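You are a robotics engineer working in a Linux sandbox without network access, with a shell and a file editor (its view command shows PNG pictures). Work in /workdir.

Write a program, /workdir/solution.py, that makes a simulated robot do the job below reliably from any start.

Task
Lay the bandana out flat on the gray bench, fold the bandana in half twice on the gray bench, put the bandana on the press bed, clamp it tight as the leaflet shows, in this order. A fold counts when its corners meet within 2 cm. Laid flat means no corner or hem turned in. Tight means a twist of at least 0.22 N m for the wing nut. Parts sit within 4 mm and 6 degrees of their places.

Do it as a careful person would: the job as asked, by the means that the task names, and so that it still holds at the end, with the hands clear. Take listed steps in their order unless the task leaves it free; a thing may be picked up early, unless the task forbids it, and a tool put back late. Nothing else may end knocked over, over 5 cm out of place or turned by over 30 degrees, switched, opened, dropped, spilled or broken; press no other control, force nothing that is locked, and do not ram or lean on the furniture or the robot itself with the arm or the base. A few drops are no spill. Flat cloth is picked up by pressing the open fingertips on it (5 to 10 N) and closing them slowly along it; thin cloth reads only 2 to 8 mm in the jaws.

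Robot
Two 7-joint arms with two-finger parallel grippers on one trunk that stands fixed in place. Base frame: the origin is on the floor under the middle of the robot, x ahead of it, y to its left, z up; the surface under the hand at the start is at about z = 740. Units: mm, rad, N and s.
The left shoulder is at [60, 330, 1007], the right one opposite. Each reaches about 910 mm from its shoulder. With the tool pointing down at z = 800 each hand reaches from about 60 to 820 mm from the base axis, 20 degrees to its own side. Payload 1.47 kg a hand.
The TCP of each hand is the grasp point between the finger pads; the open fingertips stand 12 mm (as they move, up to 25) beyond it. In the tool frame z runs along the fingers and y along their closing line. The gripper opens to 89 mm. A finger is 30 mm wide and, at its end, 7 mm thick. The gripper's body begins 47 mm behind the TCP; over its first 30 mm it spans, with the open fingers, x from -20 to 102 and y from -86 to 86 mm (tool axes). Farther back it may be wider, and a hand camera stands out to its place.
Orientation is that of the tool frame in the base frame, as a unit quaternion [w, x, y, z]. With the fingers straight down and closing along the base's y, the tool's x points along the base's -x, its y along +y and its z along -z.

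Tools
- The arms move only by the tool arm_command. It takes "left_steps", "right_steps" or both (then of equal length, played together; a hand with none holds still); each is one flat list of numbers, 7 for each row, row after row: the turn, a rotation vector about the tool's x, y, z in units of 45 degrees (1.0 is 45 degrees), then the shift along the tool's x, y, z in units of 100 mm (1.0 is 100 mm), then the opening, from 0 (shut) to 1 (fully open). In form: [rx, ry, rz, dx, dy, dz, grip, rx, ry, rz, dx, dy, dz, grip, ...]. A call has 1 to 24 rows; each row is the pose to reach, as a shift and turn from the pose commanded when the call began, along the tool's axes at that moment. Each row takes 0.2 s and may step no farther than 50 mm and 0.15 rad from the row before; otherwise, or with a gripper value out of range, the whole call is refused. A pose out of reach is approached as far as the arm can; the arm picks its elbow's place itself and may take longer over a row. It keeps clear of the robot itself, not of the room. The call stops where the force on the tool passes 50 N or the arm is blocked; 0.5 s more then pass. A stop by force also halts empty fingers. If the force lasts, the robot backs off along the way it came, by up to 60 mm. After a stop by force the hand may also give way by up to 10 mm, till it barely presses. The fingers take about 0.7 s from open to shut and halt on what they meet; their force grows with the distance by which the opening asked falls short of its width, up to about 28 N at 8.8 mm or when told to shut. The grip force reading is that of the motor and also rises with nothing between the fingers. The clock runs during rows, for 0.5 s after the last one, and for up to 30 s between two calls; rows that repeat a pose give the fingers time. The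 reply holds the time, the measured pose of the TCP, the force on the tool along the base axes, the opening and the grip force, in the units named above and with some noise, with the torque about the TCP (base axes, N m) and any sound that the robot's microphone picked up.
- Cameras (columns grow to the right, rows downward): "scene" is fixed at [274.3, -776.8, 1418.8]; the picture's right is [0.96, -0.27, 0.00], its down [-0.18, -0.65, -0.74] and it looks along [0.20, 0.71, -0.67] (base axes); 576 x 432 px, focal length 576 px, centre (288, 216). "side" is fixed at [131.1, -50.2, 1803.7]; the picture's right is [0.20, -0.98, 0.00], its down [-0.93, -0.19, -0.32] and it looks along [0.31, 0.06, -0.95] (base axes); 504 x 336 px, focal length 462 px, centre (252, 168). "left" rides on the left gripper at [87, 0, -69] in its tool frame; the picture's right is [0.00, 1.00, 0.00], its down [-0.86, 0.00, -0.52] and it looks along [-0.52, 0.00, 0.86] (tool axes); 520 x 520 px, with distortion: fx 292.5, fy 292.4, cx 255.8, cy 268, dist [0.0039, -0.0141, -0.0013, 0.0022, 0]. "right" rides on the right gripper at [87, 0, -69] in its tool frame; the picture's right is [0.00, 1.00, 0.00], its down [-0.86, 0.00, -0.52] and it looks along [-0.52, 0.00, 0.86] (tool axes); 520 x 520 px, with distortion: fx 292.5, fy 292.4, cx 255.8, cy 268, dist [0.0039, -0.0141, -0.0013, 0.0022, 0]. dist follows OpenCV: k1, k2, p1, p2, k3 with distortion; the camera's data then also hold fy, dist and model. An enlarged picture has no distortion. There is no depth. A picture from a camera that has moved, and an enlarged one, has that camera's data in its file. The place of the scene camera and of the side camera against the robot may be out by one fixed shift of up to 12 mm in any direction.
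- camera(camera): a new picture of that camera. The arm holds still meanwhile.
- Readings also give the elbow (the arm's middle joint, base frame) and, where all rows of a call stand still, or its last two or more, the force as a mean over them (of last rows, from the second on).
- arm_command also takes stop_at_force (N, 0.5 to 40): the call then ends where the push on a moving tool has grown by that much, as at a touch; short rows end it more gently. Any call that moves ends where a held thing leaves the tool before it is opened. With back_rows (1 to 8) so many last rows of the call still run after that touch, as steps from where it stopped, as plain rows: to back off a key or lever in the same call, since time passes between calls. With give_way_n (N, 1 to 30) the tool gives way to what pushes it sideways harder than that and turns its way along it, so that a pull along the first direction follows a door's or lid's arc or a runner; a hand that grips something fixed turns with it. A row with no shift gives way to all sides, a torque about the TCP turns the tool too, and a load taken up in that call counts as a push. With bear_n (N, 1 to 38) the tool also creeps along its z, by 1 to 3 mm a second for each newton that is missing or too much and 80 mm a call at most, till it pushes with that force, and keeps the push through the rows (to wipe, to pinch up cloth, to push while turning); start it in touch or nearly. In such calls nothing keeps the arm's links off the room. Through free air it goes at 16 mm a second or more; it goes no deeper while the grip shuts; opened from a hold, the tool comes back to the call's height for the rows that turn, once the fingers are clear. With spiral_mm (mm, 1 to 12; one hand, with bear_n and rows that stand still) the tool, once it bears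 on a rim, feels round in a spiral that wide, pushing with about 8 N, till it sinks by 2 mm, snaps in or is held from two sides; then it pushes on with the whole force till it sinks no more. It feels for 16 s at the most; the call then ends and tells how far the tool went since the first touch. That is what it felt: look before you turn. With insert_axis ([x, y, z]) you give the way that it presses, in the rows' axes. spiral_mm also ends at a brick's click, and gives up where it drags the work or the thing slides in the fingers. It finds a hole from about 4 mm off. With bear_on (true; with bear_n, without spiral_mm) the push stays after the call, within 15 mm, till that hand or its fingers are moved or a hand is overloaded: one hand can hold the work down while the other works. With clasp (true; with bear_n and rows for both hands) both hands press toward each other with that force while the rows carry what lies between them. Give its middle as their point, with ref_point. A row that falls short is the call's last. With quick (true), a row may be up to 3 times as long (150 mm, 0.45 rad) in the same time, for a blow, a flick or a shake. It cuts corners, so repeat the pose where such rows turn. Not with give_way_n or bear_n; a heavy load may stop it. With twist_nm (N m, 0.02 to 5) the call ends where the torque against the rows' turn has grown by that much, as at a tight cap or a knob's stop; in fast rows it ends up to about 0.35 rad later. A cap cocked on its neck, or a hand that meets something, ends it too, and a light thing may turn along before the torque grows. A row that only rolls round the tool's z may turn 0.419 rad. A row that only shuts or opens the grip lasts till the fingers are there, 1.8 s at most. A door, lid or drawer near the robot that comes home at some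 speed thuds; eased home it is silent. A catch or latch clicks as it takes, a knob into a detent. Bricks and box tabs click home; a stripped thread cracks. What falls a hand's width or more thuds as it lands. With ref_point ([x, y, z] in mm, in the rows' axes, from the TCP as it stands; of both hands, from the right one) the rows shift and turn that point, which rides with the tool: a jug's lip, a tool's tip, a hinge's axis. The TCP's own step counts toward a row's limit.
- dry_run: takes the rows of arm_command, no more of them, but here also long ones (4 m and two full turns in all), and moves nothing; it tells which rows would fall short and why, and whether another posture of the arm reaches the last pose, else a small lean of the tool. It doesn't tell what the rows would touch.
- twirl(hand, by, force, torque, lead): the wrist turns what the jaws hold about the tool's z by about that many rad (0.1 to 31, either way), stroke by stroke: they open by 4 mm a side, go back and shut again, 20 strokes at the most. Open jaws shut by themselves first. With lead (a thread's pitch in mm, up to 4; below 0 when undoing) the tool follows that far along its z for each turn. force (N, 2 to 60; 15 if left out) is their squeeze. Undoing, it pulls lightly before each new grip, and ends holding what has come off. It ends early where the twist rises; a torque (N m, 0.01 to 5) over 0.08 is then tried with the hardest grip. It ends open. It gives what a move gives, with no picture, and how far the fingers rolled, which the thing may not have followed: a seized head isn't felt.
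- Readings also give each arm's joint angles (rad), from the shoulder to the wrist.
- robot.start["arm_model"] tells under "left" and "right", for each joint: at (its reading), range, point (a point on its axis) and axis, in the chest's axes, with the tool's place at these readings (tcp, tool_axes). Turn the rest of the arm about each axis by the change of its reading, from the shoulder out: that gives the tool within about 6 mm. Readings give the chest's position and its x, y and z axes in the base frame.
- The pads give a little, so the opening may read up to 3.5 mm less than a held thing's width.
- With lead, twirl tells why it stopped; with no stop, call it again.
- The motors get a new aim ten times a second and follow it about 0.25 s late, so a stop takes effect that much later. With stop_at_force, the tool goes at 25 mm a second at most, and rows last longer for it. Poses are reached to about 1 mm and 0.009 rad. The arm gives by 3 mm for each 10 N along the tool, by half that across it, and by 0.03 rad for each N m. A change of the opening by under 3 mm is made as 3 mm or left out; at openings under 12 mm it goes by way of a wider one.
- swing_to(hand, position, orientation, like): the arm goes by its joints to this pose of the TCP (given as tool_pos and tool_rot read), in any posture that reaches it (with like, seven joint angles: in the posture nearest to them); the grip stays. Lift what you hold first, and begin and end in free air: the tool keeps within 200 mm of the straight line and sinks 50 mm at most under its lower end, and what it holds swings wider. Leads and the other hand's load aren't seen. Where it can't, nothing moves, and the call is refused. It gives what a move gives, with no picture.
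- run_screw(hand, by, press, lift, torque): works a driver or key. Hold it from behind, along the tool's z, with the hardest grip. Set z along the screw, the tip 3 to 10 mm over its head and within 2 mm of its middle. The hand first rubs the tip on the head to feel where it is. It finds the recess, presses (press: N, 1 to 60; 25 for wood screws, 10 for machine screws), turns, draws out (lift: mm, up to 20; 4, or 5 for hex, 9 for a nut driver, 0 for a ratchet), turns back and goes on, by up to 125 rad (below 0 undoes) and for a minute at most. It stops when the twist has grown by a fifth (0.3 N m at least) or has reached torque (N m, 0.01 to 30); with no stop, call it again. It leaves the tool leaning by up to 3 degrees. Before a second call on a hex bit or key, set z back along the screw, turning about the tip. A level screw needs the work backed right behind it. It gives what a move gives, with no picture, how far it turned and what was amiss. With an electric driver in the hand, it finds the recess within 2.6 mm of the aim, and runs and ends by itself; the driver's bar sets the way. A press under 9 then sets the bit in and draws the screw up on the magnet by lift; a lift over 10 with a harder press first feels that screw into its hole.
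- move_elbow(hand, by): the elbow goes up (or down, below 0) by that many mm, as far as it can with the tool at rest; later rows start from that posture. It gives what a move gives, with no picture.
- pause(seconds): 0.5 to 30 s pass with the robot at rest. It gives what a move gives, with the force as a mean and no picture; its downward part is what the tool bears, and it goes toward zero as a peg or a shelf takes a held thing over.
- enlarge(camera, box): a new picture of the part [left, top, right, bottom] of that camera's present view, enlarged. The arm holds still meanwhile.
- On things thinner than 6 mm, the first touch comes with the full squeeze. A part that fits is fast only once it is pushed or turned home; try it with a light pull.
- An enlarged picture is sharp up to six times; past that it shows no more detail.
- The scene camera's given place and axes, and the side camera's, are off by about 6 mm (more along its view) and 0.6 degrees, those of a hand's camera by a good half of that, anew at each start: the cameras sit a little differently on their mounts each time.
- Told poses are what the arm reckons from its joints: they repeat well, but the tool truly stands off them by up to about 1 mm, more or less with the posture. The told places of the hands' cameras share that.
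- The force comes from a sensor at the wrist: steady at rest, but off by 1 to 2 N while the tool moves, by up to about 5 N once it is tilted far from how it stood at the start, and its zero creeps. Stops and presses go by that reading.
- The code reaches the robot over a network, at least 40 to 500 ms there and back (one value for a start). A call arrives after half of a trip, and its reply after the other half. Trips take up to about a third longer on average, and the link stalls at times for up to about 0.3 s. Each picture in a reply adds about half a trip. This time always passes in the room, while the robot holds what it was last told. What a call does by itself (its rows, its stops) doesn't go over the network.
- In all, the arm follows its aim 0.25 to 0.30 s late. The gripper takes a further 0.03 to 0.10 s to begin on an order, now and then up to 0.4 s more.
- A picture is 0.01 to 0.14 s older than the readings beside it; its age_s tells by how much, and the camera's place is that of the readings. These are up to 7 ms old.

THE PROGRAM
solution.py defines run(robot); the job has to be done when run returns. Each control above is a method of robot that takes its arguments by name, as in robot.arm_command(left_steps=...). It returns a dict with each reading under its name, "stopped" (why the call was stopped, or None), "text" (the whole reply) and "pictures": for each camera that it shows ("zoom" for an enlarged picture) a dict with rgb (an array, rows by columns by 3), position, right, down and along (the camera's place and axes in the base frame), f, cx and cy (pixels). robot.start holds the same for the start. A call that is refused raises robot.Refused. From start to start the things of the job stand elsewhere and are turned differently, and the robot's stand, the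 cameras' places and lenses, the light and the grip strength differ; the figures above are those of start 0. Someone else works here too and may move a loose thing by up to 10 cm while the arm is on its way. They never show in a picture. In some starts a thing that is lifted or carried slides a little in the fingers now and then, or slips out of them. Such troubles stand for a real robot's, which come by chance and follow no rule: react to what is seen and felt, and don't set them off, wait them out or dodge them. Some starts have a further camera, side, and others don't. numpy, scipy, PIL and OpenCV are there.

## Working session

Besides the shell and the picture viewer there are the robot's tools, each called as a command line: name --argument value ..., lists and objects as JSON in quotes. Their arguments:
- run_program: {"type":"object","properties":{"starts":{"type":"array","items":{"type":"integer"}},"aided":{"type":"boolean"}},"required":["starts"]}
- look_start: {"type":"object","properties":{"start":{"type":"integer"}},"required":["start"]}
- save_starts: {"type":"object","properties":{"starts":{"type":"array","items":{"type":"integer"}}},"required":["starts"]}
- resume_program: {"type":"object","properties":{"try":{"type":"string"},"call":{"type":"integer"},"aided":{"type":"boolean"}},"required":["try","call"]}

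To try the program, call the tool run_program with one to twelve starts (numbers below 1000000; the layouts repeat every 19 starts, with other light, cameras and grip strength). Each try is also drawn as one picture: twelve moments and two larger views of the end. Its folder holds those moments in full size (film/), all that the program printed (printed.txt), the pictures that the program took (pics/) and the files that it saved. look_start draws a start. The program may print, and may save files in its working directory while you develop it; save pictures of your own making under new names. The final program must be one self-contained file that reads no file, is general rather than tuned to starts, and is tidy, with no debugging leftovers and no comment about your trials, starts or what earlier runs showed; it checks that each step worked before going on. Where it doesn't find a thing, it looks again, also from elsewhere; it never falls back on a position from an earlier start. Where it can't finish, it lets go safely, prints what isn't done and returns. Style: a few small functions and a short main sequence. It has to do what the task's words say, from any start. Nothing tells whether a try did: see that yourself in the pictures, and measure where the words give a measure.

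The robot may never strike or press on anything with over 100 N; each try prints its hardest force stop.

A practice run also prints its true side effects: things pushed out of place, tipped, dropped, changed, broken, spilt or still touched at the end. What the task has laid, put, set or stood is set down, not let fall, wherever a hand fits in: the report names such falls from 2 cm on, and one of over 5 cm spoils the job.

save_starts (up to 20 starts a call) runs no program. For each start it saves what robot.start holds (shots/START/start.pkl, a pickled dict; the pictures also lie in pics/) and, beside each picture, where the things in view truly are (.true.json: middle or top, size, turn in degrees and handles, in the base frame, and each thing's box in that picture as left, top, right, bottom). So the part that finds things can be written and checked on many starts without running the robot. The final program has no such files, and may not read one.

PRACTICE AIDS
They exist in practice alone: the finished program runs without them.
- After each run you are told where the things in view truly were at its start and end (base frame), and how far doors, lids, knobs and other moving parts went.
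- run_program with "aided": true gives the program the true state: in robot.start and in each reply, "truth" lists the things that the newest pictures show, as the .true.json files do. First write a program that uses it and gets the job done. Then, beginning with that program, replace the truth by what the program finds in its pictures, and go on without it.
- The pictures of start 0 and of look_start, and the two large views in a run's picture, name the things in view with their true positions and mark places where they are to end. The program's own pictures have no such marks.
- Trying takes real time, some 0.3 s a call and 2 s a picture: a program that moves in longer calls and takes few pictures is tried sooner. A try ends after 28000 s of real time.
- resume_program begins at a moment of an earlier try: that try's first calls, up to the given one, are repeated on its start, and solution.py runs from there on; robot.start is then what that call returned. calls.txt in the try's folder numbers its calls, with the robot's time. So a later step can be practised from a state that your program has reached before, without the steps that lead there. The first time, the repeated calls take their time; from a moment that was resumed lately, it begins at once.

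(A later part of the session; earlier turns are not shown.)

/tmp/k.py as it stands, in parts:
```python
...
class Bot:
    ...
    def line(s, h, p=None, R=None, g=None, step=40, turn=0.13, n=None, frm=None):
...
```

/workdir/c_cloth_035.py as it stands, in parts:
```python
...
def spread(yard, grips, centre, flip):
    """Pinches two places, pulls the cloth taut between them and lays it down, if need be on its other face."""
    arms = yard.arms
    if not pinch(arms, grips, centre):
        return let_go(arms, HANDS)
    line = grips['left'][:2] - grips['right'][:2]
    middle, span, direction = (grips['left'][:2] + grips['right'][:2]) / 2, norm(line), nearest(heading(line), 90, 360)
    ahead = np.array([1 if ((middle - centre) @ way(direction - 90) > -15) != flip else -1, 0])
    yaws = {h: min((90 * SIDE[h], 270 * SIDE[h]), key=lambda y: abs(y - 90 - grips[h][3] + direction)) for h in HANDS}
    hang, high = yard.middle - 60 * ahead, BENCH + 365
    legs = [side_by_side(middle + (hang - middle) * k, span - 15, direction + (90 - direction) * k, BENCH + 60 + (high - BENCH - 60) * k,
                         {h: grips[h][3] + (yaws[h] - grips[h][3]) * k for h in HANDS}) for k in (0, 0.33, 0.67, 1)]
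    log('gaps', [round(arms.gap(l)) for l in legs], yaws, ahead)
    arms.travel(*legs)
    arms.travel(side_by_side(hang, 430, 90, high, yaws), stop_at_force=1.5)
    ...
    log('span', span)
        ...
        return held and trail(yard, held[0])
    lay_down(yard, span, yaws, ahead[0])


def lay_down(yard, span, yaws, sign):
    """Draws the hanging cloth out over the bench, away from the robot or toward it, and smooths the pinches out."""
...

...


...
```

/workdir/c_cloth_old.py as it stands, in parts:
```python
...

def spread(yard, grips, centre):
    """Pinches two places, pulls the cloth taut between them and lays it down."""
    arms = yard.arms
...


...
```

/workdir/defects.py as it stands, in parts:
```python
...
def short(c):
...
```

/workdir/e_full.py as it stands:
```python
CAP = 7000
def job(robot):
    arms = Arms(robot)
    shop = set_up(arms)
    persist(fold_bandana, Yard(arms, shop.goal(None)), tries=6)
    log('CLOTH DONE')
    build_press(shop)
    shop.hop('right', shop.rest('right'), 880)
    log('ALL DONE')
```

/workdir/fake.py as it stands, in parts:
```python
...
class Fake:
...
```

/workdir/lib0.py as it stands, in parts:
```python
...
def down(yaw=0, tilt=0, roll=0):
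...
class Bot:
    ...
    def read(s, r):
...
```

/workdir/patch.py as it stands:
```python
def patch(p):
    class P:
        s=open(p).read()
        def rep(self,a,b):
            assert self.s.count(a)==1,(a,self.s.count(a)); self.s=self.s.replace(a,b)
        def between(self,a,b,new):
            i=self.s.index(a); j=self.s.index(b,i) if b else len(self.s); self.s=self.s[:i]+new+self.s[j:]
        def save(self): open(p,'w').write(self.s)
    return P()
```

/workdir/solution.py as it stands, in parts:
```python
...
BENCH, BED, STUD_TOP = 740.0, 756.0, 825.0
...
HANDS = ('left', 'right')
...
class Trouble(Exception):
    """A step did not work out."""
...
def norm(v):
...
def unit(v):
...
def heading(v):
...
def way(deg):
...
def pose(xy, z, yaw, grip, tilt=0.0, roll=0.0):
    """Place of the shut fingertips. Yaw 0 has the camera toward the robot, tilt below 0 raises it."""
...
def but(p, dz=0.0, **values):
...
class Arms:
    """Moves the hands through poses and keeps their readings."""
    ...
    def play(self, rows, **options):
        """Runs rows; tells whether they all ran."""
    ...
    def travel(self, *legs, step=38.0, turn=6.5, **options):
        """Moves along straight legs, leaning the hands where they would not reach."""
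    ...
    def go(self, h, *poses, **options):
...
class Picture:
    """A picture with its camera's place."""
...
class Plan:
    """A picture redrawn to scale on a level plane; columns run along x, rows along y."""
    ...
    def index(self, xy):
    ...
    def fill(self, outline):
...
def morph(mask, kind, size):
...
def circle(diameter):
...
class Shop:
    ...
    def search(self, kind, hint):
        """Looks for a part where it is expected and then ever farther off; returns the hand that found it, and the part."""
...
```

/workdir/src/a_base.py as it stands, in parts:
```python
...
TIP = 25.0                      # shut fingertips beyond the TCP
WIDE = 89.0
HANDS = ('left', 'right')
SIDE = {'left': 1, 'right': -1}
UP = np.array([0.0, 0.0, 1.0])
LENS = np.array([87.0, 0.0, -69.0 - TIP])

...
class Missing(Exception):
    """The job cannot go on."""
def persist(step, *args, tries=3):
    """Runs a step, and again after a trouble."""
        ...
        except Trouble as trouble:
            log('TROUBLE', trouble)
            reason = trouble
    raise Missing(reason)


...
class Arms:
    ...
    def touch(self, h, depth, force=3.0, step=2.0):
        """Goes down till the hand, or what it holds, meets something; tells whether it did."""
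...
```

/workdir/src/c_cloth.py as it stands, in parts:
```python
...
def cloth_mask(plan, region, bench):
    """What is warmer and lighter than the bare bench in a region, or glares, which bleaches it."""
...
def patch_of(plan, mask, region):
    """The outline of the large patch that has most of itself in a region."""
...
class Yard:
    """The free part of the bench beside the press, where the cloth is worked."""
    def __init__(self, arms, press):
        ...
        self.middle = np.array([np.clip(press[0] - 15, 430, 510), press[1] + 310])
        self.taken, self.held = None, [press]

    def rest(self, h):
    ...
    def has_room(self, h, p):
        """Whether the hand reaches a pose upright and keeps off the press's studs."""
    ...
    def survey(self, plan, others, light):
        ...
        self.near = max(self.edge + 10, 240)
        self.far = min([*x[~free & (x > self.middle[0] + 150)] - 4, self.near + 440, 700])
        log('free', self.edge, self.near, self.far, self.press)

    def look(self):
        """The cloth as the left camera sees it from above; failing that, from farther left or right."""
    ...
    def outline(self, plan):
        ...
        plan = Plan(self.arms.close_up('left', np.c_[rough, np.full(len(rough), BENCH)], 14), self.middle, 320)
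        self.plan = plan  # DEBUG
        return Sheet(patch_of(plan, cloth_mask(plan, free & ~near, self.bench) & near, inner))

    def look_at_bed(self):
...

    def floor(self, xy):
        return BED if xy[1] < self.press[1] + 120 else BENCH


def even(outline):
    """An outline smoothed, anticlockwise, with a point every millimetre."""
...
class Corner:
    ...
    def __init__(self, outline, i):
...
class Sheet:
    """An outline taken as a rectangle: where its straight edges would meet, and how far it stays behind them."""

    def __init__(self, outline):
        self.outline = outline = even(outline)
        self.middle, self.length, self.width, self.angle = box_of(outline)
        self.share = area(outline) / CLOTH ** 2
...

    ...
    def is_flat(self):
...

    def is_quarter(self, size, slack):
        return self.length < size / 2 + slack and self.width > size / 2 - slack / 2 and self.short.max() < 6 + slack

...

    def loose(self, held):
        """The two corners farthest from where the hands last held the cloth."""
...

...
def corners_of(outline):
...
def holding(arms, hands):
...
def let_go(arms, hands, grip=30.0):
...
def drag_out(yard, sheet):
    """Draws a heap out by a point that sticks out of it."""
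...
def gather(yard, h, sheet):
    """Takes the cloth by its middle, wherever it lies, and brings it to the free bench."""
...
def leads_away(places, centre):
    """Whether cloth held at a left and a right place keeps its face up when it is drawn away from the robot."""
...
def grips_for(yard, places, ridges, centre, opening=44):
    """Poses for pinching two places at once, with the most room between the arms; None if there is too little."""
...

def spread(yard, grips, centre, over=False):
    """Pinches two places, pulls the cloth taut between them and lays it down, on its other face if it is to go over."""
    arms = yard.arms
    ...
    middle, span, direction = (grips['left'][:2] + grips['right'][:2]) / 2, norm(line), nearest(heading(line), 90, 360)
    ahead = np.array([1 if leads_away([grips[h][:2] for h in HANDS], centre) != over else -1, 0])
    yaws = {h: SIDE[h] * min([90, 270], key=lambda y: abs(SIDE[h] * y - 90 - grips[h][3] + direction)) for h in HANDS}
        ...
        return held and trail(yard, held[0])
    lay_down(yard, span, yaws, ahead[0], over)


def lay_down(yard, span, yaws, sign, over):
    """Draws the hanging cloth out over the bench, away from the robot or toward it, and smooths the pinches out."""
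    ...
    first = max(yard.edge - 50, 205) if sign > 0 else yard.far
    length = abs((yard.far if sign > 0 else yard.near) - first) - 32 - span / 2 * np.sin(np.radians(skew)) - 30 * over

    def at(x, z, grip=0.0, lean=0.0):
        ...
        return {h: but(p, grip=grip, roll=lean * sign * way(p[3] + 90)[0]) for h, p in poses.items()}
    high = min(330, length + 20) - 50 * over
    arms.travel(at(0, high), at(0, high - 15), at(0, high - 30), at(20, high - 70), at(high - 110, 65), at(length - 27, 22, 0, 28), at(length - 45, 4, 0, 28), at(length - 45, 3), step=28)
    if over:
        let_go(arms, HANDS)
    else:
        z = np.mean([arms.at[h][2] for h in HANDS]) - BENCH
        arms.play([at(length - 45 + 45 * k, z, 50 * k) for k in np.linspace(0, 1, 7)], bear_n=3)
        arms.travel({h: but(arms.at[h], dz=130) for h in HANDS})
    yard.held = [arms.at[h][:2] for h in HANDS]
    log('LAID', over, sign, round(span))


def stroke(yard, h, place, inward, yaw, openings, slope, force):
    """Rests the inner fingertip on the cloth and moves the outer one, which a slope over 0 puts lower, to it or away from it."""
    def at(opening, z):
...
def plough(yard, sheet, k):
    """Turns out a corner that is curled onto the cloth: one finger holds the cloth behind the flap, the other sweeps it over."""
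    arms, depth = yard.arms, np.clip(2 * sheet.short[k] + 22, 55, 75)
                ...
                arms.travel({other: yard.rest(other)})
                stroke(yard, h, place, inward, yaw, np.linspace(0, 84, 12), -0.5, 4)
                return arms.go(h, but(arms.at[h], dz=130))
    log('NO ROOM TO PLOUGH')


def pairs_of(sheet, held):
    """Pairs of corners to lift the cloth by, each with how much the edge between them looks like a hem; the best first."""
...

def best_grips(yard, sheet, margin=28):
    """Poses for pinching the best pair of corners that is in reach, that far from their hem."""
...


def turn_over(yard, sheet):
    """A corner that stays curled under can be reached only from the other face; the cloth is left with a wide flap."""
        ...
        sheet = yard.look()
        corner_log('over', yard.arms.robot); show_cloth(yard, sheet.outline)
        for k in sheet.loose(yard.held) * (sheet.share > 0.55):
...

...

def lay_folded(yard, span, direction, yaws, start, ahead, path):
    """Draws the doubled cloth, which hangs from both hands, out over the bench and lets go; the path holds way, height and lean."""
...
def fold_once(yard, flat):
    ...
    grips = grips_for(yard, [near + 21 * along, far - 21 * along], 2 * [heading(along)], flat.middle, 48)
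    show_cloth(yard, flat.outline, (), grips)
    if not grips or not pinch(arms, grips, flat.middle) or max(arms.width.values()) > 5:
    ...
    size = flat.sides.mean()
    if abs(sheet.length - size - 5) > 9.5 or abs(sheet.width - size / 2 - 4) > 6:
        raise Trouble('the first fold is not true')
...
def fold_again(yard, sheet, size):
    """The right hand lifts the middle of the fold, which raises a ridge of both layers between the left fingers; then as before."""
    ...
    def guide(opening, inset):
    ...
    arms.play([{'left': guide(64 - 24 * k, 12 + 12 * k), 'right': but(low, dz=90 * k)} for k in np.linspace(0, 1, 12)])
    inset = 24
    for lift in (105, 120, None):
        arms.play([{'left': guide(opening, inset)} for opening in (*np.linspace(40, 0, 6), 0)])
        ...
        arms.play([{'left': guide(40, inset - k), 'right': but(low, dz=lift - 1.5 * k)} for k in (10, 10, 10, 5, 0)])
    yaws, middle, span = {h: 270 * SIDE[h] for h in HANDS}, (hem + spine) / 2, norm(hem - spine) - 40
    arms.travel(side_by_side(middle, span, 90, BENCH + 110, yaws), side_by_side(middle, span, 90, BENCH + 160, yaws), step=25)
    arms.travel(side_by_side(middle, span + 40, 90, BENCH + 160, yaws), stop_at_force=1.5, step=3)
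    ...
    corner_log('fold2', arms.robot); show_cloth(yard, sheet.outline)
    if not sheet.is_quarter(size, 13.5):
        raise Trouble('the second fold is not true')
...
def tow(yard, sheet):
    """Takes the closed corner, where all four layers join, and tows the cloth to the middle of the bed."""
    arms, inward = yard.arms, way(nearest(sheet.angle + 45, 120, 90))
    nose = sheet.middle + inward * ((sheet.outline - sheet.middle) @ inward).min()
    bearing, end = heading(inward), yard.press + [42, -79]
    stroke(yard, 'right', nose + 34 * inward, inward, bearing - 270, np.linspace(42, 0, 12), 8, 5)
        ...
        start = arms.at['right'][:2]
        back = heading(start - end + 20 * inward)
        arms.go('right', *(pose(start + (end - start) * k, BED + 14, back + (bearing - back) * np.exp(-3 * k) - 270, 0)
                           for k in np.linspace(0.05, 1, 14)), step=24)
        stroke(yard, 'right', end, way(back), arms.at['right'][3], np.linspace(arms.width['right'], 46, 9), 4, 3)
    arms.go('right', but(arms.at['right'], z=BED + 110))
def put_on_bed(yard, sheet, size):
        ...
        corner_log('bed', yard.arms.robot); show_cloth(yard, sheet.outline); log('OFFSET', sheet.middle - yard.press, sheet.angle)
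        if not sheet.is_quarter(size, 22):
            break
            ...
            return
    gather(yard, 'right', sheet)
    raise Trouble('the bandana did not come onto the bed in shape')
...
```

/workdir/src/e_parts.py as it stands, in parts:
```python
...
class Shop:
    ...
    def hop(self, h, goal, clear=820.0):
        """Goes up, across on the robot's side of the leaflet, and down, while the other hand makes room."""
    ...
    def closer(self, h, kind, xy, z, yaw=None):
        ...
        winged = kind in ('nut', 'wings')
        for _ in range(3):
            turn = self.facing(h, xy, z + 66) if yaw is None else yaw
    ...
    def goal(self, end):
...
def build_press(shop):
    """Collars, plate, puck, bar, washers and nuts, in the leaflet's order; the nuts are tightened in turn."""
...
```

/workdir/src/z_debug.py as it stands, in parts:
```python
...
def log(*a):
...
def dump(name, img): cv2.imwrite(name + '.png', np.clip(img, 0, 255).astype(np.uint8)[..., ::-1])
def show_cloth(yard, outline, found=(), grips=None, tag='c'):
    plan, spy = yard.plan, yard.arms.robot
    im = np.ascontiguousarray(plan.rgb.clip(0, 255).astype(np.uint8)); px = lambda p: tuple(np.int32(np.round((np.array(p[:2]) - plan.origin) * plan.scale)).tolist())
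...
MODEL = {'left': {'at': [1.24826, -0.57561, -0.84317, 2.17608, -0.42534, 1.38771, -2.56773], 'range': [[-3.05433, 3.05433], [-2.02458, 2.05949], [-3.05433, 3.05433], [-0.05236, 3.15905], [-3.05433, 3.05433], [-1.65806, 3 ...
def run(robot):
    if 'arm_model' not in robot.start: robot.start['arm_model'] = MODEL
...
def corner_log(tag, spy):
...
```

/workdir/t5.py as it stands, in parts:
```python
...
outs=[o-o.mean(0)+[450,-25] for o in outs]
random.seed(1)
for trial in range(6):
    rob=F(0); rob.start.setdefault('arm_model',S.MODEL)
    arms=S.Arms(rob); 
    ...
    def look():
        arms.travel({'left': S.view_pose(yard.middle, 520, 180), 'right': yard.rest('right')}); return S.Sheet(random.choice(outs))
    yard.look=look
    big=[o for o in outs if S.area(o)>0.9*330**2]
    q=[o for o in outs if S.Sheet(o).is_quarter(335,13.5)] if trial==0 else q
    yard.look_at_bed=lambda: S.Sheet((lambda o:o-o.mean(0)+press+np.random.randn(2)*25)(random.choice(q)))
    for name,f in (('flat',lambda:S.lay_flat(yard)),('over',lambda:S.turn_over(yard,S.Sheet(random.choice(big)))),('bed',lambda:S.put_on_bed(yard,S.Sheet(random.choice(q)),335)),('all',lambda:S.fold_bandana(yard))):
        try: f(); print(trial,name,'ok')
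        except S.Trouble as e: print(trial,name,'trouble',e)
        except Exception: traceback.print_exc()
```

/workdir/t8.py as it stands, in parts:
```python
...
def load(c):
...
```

View /workdir/v/a.png

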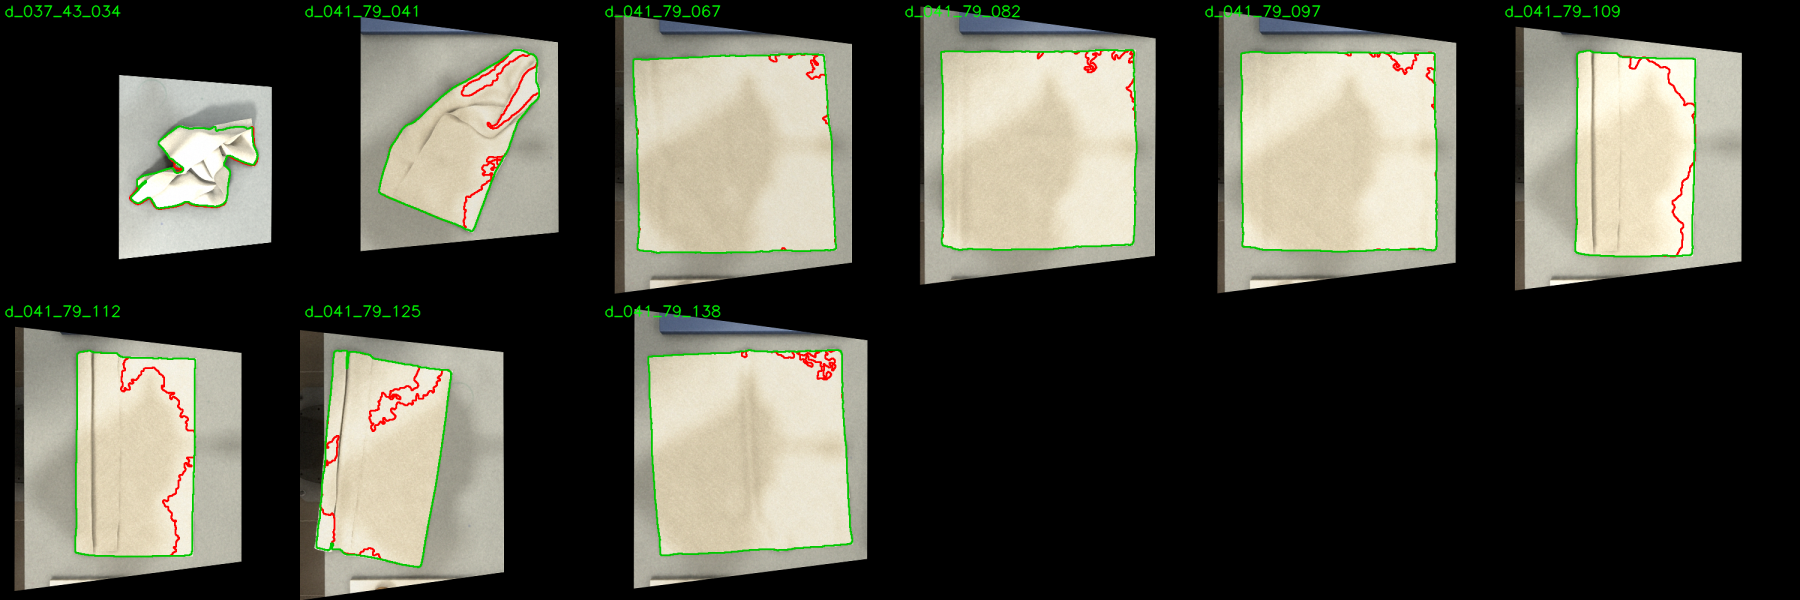

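```bash
cd /workdir && python3 - <<'E'
import sys; sys.path.insert(0,'/workdir')
from patch import patch
f=patch('/workdir/src/c_cloth.py')
# reach for the far corner on the press's side
f.rep('''        self.far = min([*x[~free & (x > self.middle[0] + 150)] - 4, self.near + 440, 700])
''','''        reach = next(far for far in range(700, 500, -5) if self.has_room('left', pose([far - 18, self.middle[1] - 140], BENCH, 180, 44)))
        self.far = min([*x[~free & (x > self.middle[0] + 150)] - 4, self.near + 440, reach])
''')
f.rep('''        self.plan = plan  # DEBUG
        return Sheet(patch_of(plan, cloth_mask(plan, free & ~near, self.bench) & near, inner))
''','''        return Sheet(patch_of(plan, cloth_mask(plan, free & ~near, self.bench) & near, inner), plan)
''')
f.rep('''        self.plan = plan  # DEBUG
        return Sheet(patch_of(plan, cloth_mask(plan, bench, np.percentile(plan.warmth[bench], 20)) & (x > -212) & (x < 175), y < 340))
''','''        return Sheet(patch_of(plan, cloth_mask(plan, bench, np.percentile(plan.warmth[bench], 20)) & (x > -212) & (x < 175), y < 340), plan)
''')
f.rep('''    def __init__(self, outline):
        self.outline = outline = even(outline)
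''','''    def __init__(self, outline, plan):
        self.outline = outline = even(outline)
        self.plan = plan
''')
f.between('    def is_quarter','    def loose','''    def is_oblong(self):
        return self.share > 0.75 and self.short.max() < 35 and self.wave < 25

    def is_quarter(self, size, over, under, blunt):
        return self.length < size / 2 + over and self.width > size / 2 - under and self.short.max() < blunt

    def is_curled_up(self, k):
        """Whether a corner is turned in on top of the cloth, where it casts shade; one that is turned under casts none."""
        near = np.linalg.norm(self.plan.grid - self.tips[k], axis=2) < self.short[k] + 14
        light = self.plan.light[near & morph(self.plan.fill(self.outline), cv2.MORPH_ERODE, 9)]
        return 7 < self.short[k] < 30 and len(light) > 20 and np.percentile(light, 2) < 0.86 * np.percentile(light, 90)

    def flaw_at(self, xy):
        return self.flaws[np.linalg.norm(self.tips - xy, axis=1).argmin()] if self.share > 0.85 else 0.0

''')
f.rep('''def spread(yard, grips, centre, over=False):
    """Pinches two places, pulls the cloth taut between them and lays it down, on its other face if it is to go over."""''','''def spread(yard, grips, centre):
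    """Pinches two places, pulls the cloth taut between them and lays it down."""''')
f.rep("centre) != over else -1, 0])","centre) else -1, 0])")
f.rep("lay_down(yard, span, yaws, ahead[0], over)","lay_down(yard, span, yaws, ahead[0])")
f.rep("def lay_down(yard, span, yaws, sign, over):","def lay_down(yard, span, yaws, sign):")
f.rep(" - 30 * over\n","\n"); f.rep(" - 50 * over\n","\n")
f.between('    if over:\n',"    yard.held = [arms.at[h][:2] for h in HANDS]",'''    z = np.mean([arms.at[h][2] for h in HANDS]) - BENCH
    arms.play([at(length - 45 + 45 * k, z, 50 * k) for k in np.linspace(0, 1, 7)], bear_n=3)
    arms.travel({h: but(arms.at[h], dz=130) for h in HANDS})
''')
f.rep("log('LAID', over, sign","log('LAID', False, sign")
f.rep('''sweeps it over."""''','''sweeps it over; tells whether there was room."""''')
f.rep('''np.linspace(0, 84, 12), -0.5, 4)
                return arms.go(h, but(arms.at[h], dz=130))
    log('NO ROOM TO PLOUGH')
''','''np.linspace(0, depth + 9, 12), -0.5, 4)
                arms.go(h, but(arms.at[h], dz=130))
                return True
    return False
''')
f.between('def best_grips','def lay_folded','''def corner_grips(yard, sheet):
    """Poses for pinching the best pair of corners that is in reach."""
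    for hem, a, b in pairs_of(sheet, yard.held):
        along, places, ridges = unit(b.xy - a.xy), [], []
        for c, s in ((a, 1), (b, -1)):
            square = hem > 0.2 and c.angle > 70
            places.append(c.xy + (17 * s * along + 28 * way(heading(along) + 90) if square else 24 * c.inward))
            ridges.append(heading(along if square or c.angle > 100 else c.inward))
        grips = grips_for(yard, places, ridges, sheet.outline.mean(0))
        if grips:
            return grips


def hem_grips(yard, sheet, repeats):
    """Poses for lifting a nearly flat cloth by a hem. Drawn away from the robot, its loose corners scrape over the bench's edge,
    which turns them out; so a flawed corner is best left loose, or else held in the left hand, where the next hem leaves it loose."""
    flaws = np.clip(np.maximum(sheet.short / 4, sheet.flaws / 6.5) - 1.2, 0, 1) * [1.3 if k in sheet.loose(yard.held) else 0.7 for k in range(4)]
    options = []
    for a, b in ((k - 1, k) for k in range(4)):
        along = unit(sheet.corners[b] - sheet.corners[a])
        places = [sheet.corners[k] + s * (15 + sheet.short[k] / 2) * along + 28 * way(heading(along) + 90) for k, s in ((a, 1), (b, -1))]
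        grips = grips_for(yard, places, 2 * [heading(along)], sheet.middle)
        if grips:
            left, right = (a, b) if norm(grips['left'][:2] - places[0]) < 1 else (b, a)
            cost = flaws[left] + 2 * flaws[right] if leads_away([grips[h][:2] for h in HANDS], sheet.middle) else 1.6 + 0.7 * flaws.sum() + 0.3 * abs(along[1])
            options.append((cost + 0.65 * (repeats + 1) * yard.is_held(places), grips))
    log('HEMS', flaws, [(round(c, 1), [np.int32(p[:2]).tolist() for p in g.values()]) for c, g in options])
    return min(options, key=lambda o: o[0])[1] if options else corner_grips(yard, sheet)


def lay_flat(yard):
    """Spreads the cloth by ever better corners till its outline is a full square; where that gains nothing, it starts anew."""
    shares, repeats, ploughed = [], 0, 2
    for count in range(40):
        sheet = yard.look()
        corner_log('look', yard.arms.robot); log('FLAT', sheet.is_flat())
        if sheet.is_flat():
            return sheet
        curled = [k for k in range(4) if sheet.is_oblong() and sheet.flaws[k] > 8 and sheet.is_curled_up(k)]
        if curled and not ploughed and any([plough(yard, sheet, k) for k in curled]):
            yard.how = 'P'; show_cloth(yard, sheet)
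            ploughed = True
            continue
        shares.append(sheet.share)
        stuck = len(shares) > 3 and max(shares[-3:]) < min(max(shares[:-3]) + 0.02, 0.75) or len(shares) > 14
        heap = stuck or sheet.share < (0.24 if count else 0.3)
        grips = None if heap else hem_grips(yard, sheet, repeats) if sheet.is_oblong() else corner_grips(yard, sheet)
        yard.how = 'H' * bool(sheet.is_oblong()); show_cloth(yard, sheet, corners_of(sheet.outline), grips)
        ploughed = False
        if grips:
            repeats = (repeats + 1) * yard.is_held([p[:2] for p in grips.values()])
            spread(yard, grips, sheet.outline.mean(0))
        else:
            shares = []
            drag_out(yard, sheet)
    raise Trouble('the bandana does not lie flat')


''')
f.rep("shares, repeats, ploughed = [], 0, 2","shares, repeats, ploughed = [], 0, False")
f.rep('''    def floor(self, xy):''','''    def is_held(self, places):
        """Whether these are the places where the hands last let go."""
        return all(min(norm(place - xy) for xy in self.held) < 70 for place in places)

    def floor(self, xy):''')
f.rep("show_cloth(yard, flat.outline, (), grips)","show_cloth(yard, flat, (), grips)")
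f.s=f.s.replace("show_cloth(yard, sheet.outline)","show_cloth(yard, sheet)")
f.rep("abs(sheet.length - size - 5) > 9.5 or abs(sheet.width - size / 2 - 4) > 6","not (-4 < sheet.length - size < 15 and -1 < sheet.width - size / 2 < 12)")
f.between("    inset = 24\n","    yaws, middle, span = {h: 270",'''    for inset, lift in ((24, 90), (36, 90), (48, 105)):
        if inset > 24:
            arms.play([{'left': guide(opening, inset - back), 'right': but(low, dz=lift)} for opening, back in (*4 * [(60, 12)], (60, 6), (60, 0), (50, 0))])
        arms.play([{'left': guide(opening, inset)} for opening in (*np.linspace(40, 0, 6), 0)])
        log('RESULT', arms.width, arms.force['left'])
        if 2.3 < arms.width['left'] < 7:
            break
    else:
        raise Trouble('the hems cannot be gripped for the second fold')
''')
f.rep("norm(hem - spine) - 40\n","norm(hem - spine) - 28 - inset / 2\n")
f.rep("sheet.is_quarter(size, 13.5)","sheet.is_quarter(size, 13, 1, 14)")
f.rep("yard.press + [42, -79]","yard.press + [15, -77]")
f.rep('''tows the cloth to the middle of the bed."""''','''tows the cloth to the middle of the bed, its nose high over the bed's edge."""''')
f.between("        back = heading(start - end + 20 * inward)","        stroke(yard, 'right', end, way(back)",'''        back, high = heading(start - end + 20 * inward), min(90, norm(end - start) / 3)
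        arms.go('right', *(pose(start + (end - start) * k, BED + 14 + high * np.interp(k, [0, 0.25, 0.62, 1], [0, 1, 1, 0]),
                                back + (bearing - back) * np.exp(-3 * k) - 270, 0) for k in np.linspace(0.05, 1, 20)), step=24)
''')
f.between("        if not sheet.is_quarter(size, 22):","    gather(yard, 'right', sheet)",'''        aside, short = sheet.middle - yard.press
        if not sheet.is_quarter(size, 15, 9, 24):
            break
        if abs(aside) < 35 and short < 22:
            return
''')
f.save()
f=patch('/workdir/src/z_debug.py')
f.rep('''def show_cloth(yard, outline, found=(), grips=None, tag='c'):
    plan, spy = yard.plan, yard.arms.robot''','''def show_cloth(yard, sheet, found=(), grips=None, tag='c'):
    plan, spy, outline = sheet.plan, yard.arms.robot, sheet.outline''')
f.save()
E
cp e_full.py e.py; ./mk.sh; python3 names.py | grep -v 'unused local' | head
cat > t9.py <<'E'
# the new policy's choice on recorded looks
import glob,re,sys,pickle,cv2,numpy as np,os
os.makedirs('/tmp/smoke',exist_ok=True); sys.path.insert(0,'/workdir')
import solution as S, fake
S.log=lambda *a:None
def pic(d,n):
    data=pickle.load(open(d+'/p%03d.pkl'%n,'rb'))[0]; data['rgb']=cv2.imread(d+'/p%03d.png'%n)[...,::-1].copy(); return S.Picture(data)
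ims=[]
for d in sys.argv[2:]:
    L=open(d+'/log.txt').read(); press=np.array([float(v) for v in re.search(r'^free.*\[(.*?)\]',L,re.M)[1].split()])
    rob=fake.Fake(0); rob.start.setdefault('arm_model',S.MODEL); arms=S.Arms(rob); yard=S.Yard(arms,press)
    for f in sorted(glob.glob(d+'/c*.pkl')):
        n=int(f[-7:-4])
        if '\n%d pic l'%(n-1) not in L: continue
        arms.close_up=lambda *a:pic(d,n)
        s=yard.outline(S.Plan(pic(d,n-1),yard.middle,320))
        last=[l for l in L[:L.index('\n%d pic l'%n)].split('\n') if "'bear_n': 3}" in l and ' l[' in l and ' r[' in l]
        if last: yard.held=[np.array([float(v) for v in re.search(r' %s\[(.*?)\]'%h,last[-1])[1].split(',')][:2]) for h in 'lr']
        if s.is_flat() or not eval(sys.argv[1]): continue
        g=S.hem_grips(yard,s,0) if s.is_oblong() else S.corner_grips(yard,s)
        im=np.ascontiguousarray(s.plan.rgb.clip(0,255).astype(np.uint8)[...,::-1]); px=lambda p:tuple(np.int32(p[:2]-s.plan.origin).tolist())
        for h,p in (g or {}).items(): cv2.line(im,px(p[:2]-15*S.way(p[3])),px(p[:2]+15*S.way(p[3])),(255,0,255) if h=='left' else (0,140,255),9)
        for p in yard.held: cv2.circle(im,px(p),8,(255,0,0),3)
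        for k in range(4):
            if s.is_oblong() and s.flaws[k]>8 and s.is_curled_up(k): cv2.circle(im,px(s.tips[k]),25,(0,255,0),4)
        for c in pickle.load(open(f,'rb'))[1][:1]:
            for q in c['own_corners']: cv2.circle(im,px(np.array(q)),6,(0,0,255),-1)
        cv2.putText(im,'%s %d %s %s'%(d[-2:],n,'H'*bool(s.is_oblong()),'+-'[not S.leads_away([g[h][:2] for h in S.HANDS],s.outline.mean(0))] if g else ''),(80,120),0,1.6,(0,255,255),4)
        ims.append(cv2.resize(im[70:-70,70:-70],(200,200),interpolation=cv2.INTER_AREA))
    print(d,yard.far)
ims+=[ims[0]*0]*(-len(ims)%10); cv2.imwrite('v/a.png',np.vstack([np.hstack(ims[i:i+10]) for i in range(0,min(len(ims),90),10)]))
E
python3 t9.py 's.share>0.55' runs/041_start{78,81,88,89,94} runs/040_start{57,60,75}
```

```text
unused globals ['DEBUG_CLOTH', 'UP', 'begin', 'clear_cloth', 'resumed', 'run', 'truth_log', 'which']
unused methods/attrs ['__getattr__', '__init__', 'capped', 'how']
unknown attrs []
runs/041_start78 660.5
runs/041_start81 663.0
runs/041_start88 700
runs/041_start89 675
runs/041_start94 632.0
runs/040_start57 617.0
runs/040_start60 666.4
runs/040_start75 626.0
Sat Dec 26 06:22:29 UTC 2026
```

View /workdir/v/a.png

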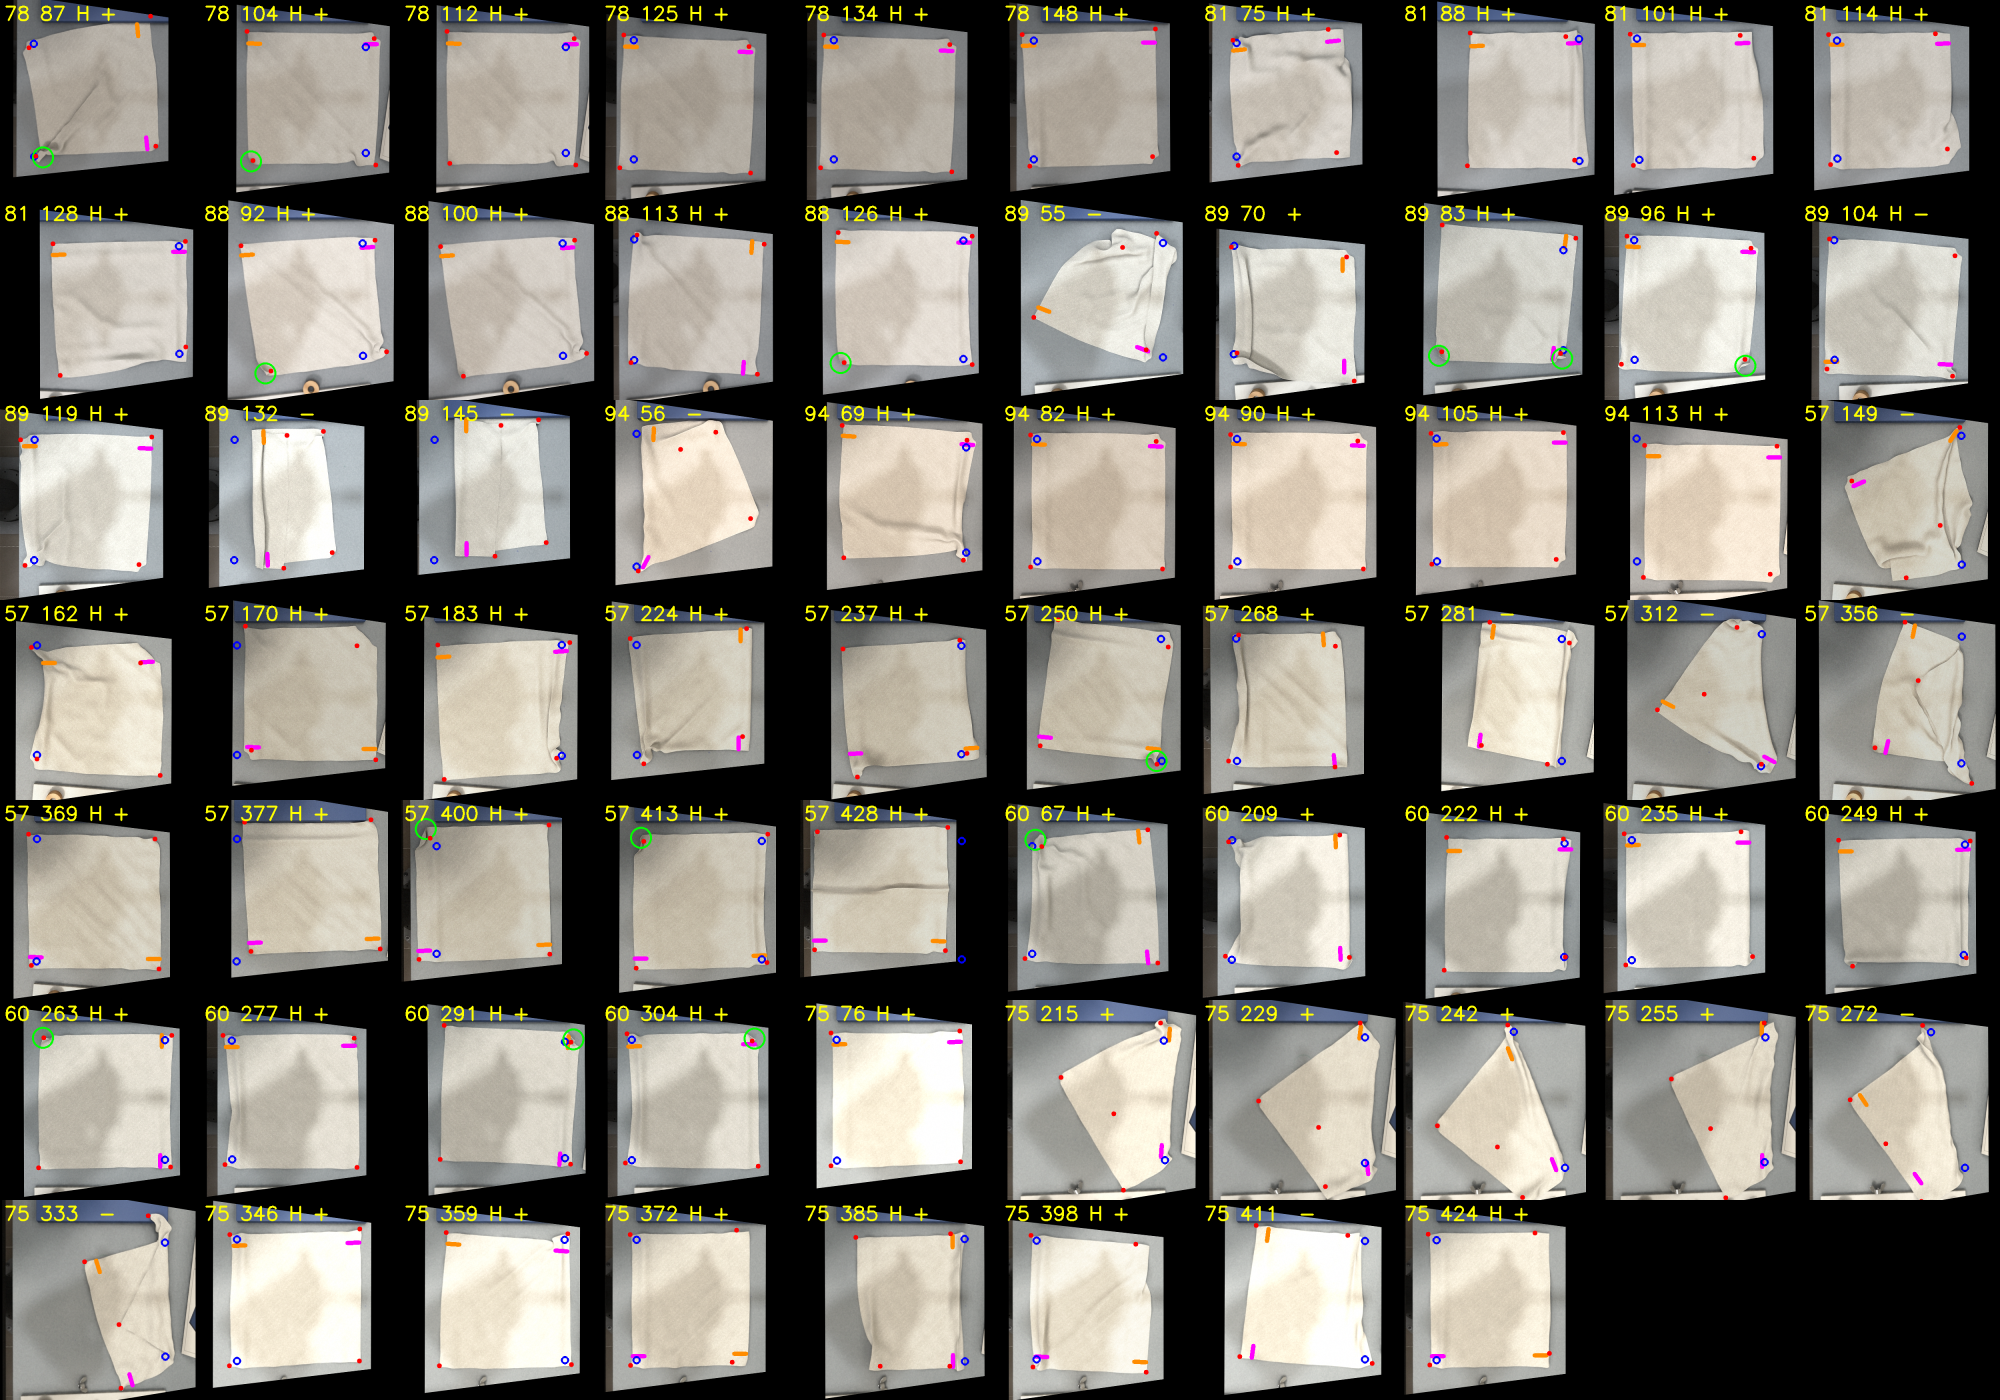

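```bash
cd /workdir && python3 - <<'E'
import sys; sys.path.insert(0,'/workdir')
from patch import patch
f=patch('/workdir/src/c_cloth.py')
f.between('def corner_grips','def hem_grips','''def corner_grips(yard, sheet):
    """Poses for pinching the best pair of corners that is in reach; along a clear hem a hand may stay short of its corner."""
    for hem, a, b in pairs_of(sheet, yard.held):
        along = unit(b.xy - a.xy)
        for backs in [(0, 0), (45, 0), (0, 45), (80, 0), (0, 80)][:5 if hem > 0.4 else 1]:
            places, ridges = [], []
            for c, s, back in zip((a, b), (1, -1), backs):
                beside = back or hem > 0.2 and c.angle > 70
                places.append(c.xy + ((17 + back) * s * along + 28 * way(heading(along) + 90) if beside else 24 * c.inward))
                ridges.append(heading(along if beside or c.angle > 100 else c.inward))
            grips = grips_for(yard, places, ridges, sheet.outline.mean(0))
            if grips:
                return grips


''')
f.rep("self.share > 0.75 and","self.share > 0.64 and")
f.rep("if sheet.is_oblong() and sheet.flaws[k] > 8","if sheet.share > 0.93 and sheet.flaws[k] > 8")
f.rep('''        self.taken, self.held = None, [press]
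''','''        self.taken, self.held, self.rounds = None, [press], iter(range(ROUNDS))
''')
f.rep('''    shares, repeats, ploughed = [], 0, False
    for count in range(40):''','''    shares, repeats, ploughed = [], 0, False
    for count, _ in enumerate(yard.rounds):''')
f.rep("    raise Trouble('the bandana does not lie flat')","    raise Missing('the bandana does not lie flat')")
f.save()
f=patch('/workdir/src/a_base.py')
f.rep("UP = np.array([0.0, 0.0, 1.0])\n","")
f.rep("WIDE = 89.0\n","WIDE = 89.0\nROUNDS = 40                     # how often the cloth may be taken up to get it flat\n")
f.rep("            log('TROUBLE', trouble)\n","            print('Setback:', trouble)\n            log('TROUBLE', trouble)\n")
f.save()
open('/workdir/src/f_main.py','w').write('''

# ---------------------------------------------------------------- the job

def stand_down(arms):
    """Lowers what a hand may still hold till it rests, lets go and lifts the hand clear."""
    for h in HANDS:
        try:
            if holding(arms, [h]) and arms.at[h][6] == 0:
                arms.touch(h, max(arms.at[h][2] - BENCH - 3, 1), 4, 5)
            let_go(arms, [h], min(arms.width[h] + 25, WIDE))
        except (Trouble, arms.robot.Refused) as reason:
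            print('The %s hand could not be cleared: %s' % (h, reason))


def run(robot):
    arms = Arms(robot)
    left_to_do = 'laying the bandana flat, folding it, putting it on the bed, clamping it'
    try:
        shop = persist(set_up, arms)
        persist(fold_bandana, Yard(arms, shop.goal(None)), tries=6)
        log('CLOTH DONE')
        left_to_do = 'clamping the bandana'
        build_press(shop)
        shop.hop('right', shop.rest('right'), 880)
        print('The bandana is folded and clamped.')
    except (Missing, Trouble, robot.Refused) as reason:
        print('Not done: %s (%s).' % (left_to_do, reason))
        stand_down(arms)
''')
f=patch('/workdir/src/z_debug.py')
f.rep("def run(robot):","real_run = run\ndef run(robot):")
f.save()
open('/workdir/e.py','w').write('''CAP = 7200
def job(robot):
    real_run(robot); log('ENDED')
''')
E
./mk.sh; python3 names.py | grep -v 'unused local' | head; python3 t9.py 's.share<0.8 and s.share>0.24 and n>40' runs/041_start{76,77,78,79,81,84,88,90} runs/040_start75 > /dev/null
python3 - <<'E'
s=open('/workdir/t5.py').read()
s=s.replace("S.Sheet(random.choice(outs))","S.Sheet(random.choice(outs),PL)").replace("S.Sheet(o)","S.Sheet(o,PL)").replace("(random.choice(q)))\n","(random.choice(q)),PL)\n").replace("S.Sheet(random.choice(q)),335","S.Sheet(random.choice(q),PL),335")
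s=s.replace("('over',lambda:S.turn_over(yard,S.Sheet(random.choice(big)))),","('f2',lambda:S.fold_again(yard,S.Sheet(random.choice(big)*[1,.5]+[0,-80],PL),335)),('down',lambda:S.stand_down(arms)),").replace("is_quarter(335,13.5)","is_quarter(335,13,1,14)").replace("except S.Trouble","except (S.Trouble,S.Missing)")
s=s.replace("random.seed(1)","""random.seed(1)
import cv2
d=pickle.load(open('/workdir/runs/040_start57/p170.pkl','rb'))[0]; d['rgb']=cv2.imread('/workdir/runs/040_start57/p170.png'); PL=S.Plan(S.Picture(d),(430,-25),320)""").replace("range(6)","range(3)")
open('/workdir/t5.py','w').write(s)
E
timeout 500 python3 t5.py 2>&1 | tail -30
```

```text
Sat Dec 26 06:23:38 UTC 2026
unused globals ['DEBUG_CLOTH', 'begin', 'clear_cloth', 'resumed', 'truth_log', 'which']
unused methods/attrs ['__getattr__', '__init__', 'capped', 'how']
unknown attrs []
410
0 flat ok
0 f2 trouble the second fold is not true
0 down ok
0 bed ok
0 all trouble the first fold is not true
1 flat ok
1 f2 trouble the second fold is not true
1 down ok
1 bed ok
1 all trouble the first fold is not true
2 flat ok
2 f2 trouble the second fold is not true
2 down ok
2 bed ok
2 all trouble the first fold is not true
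```

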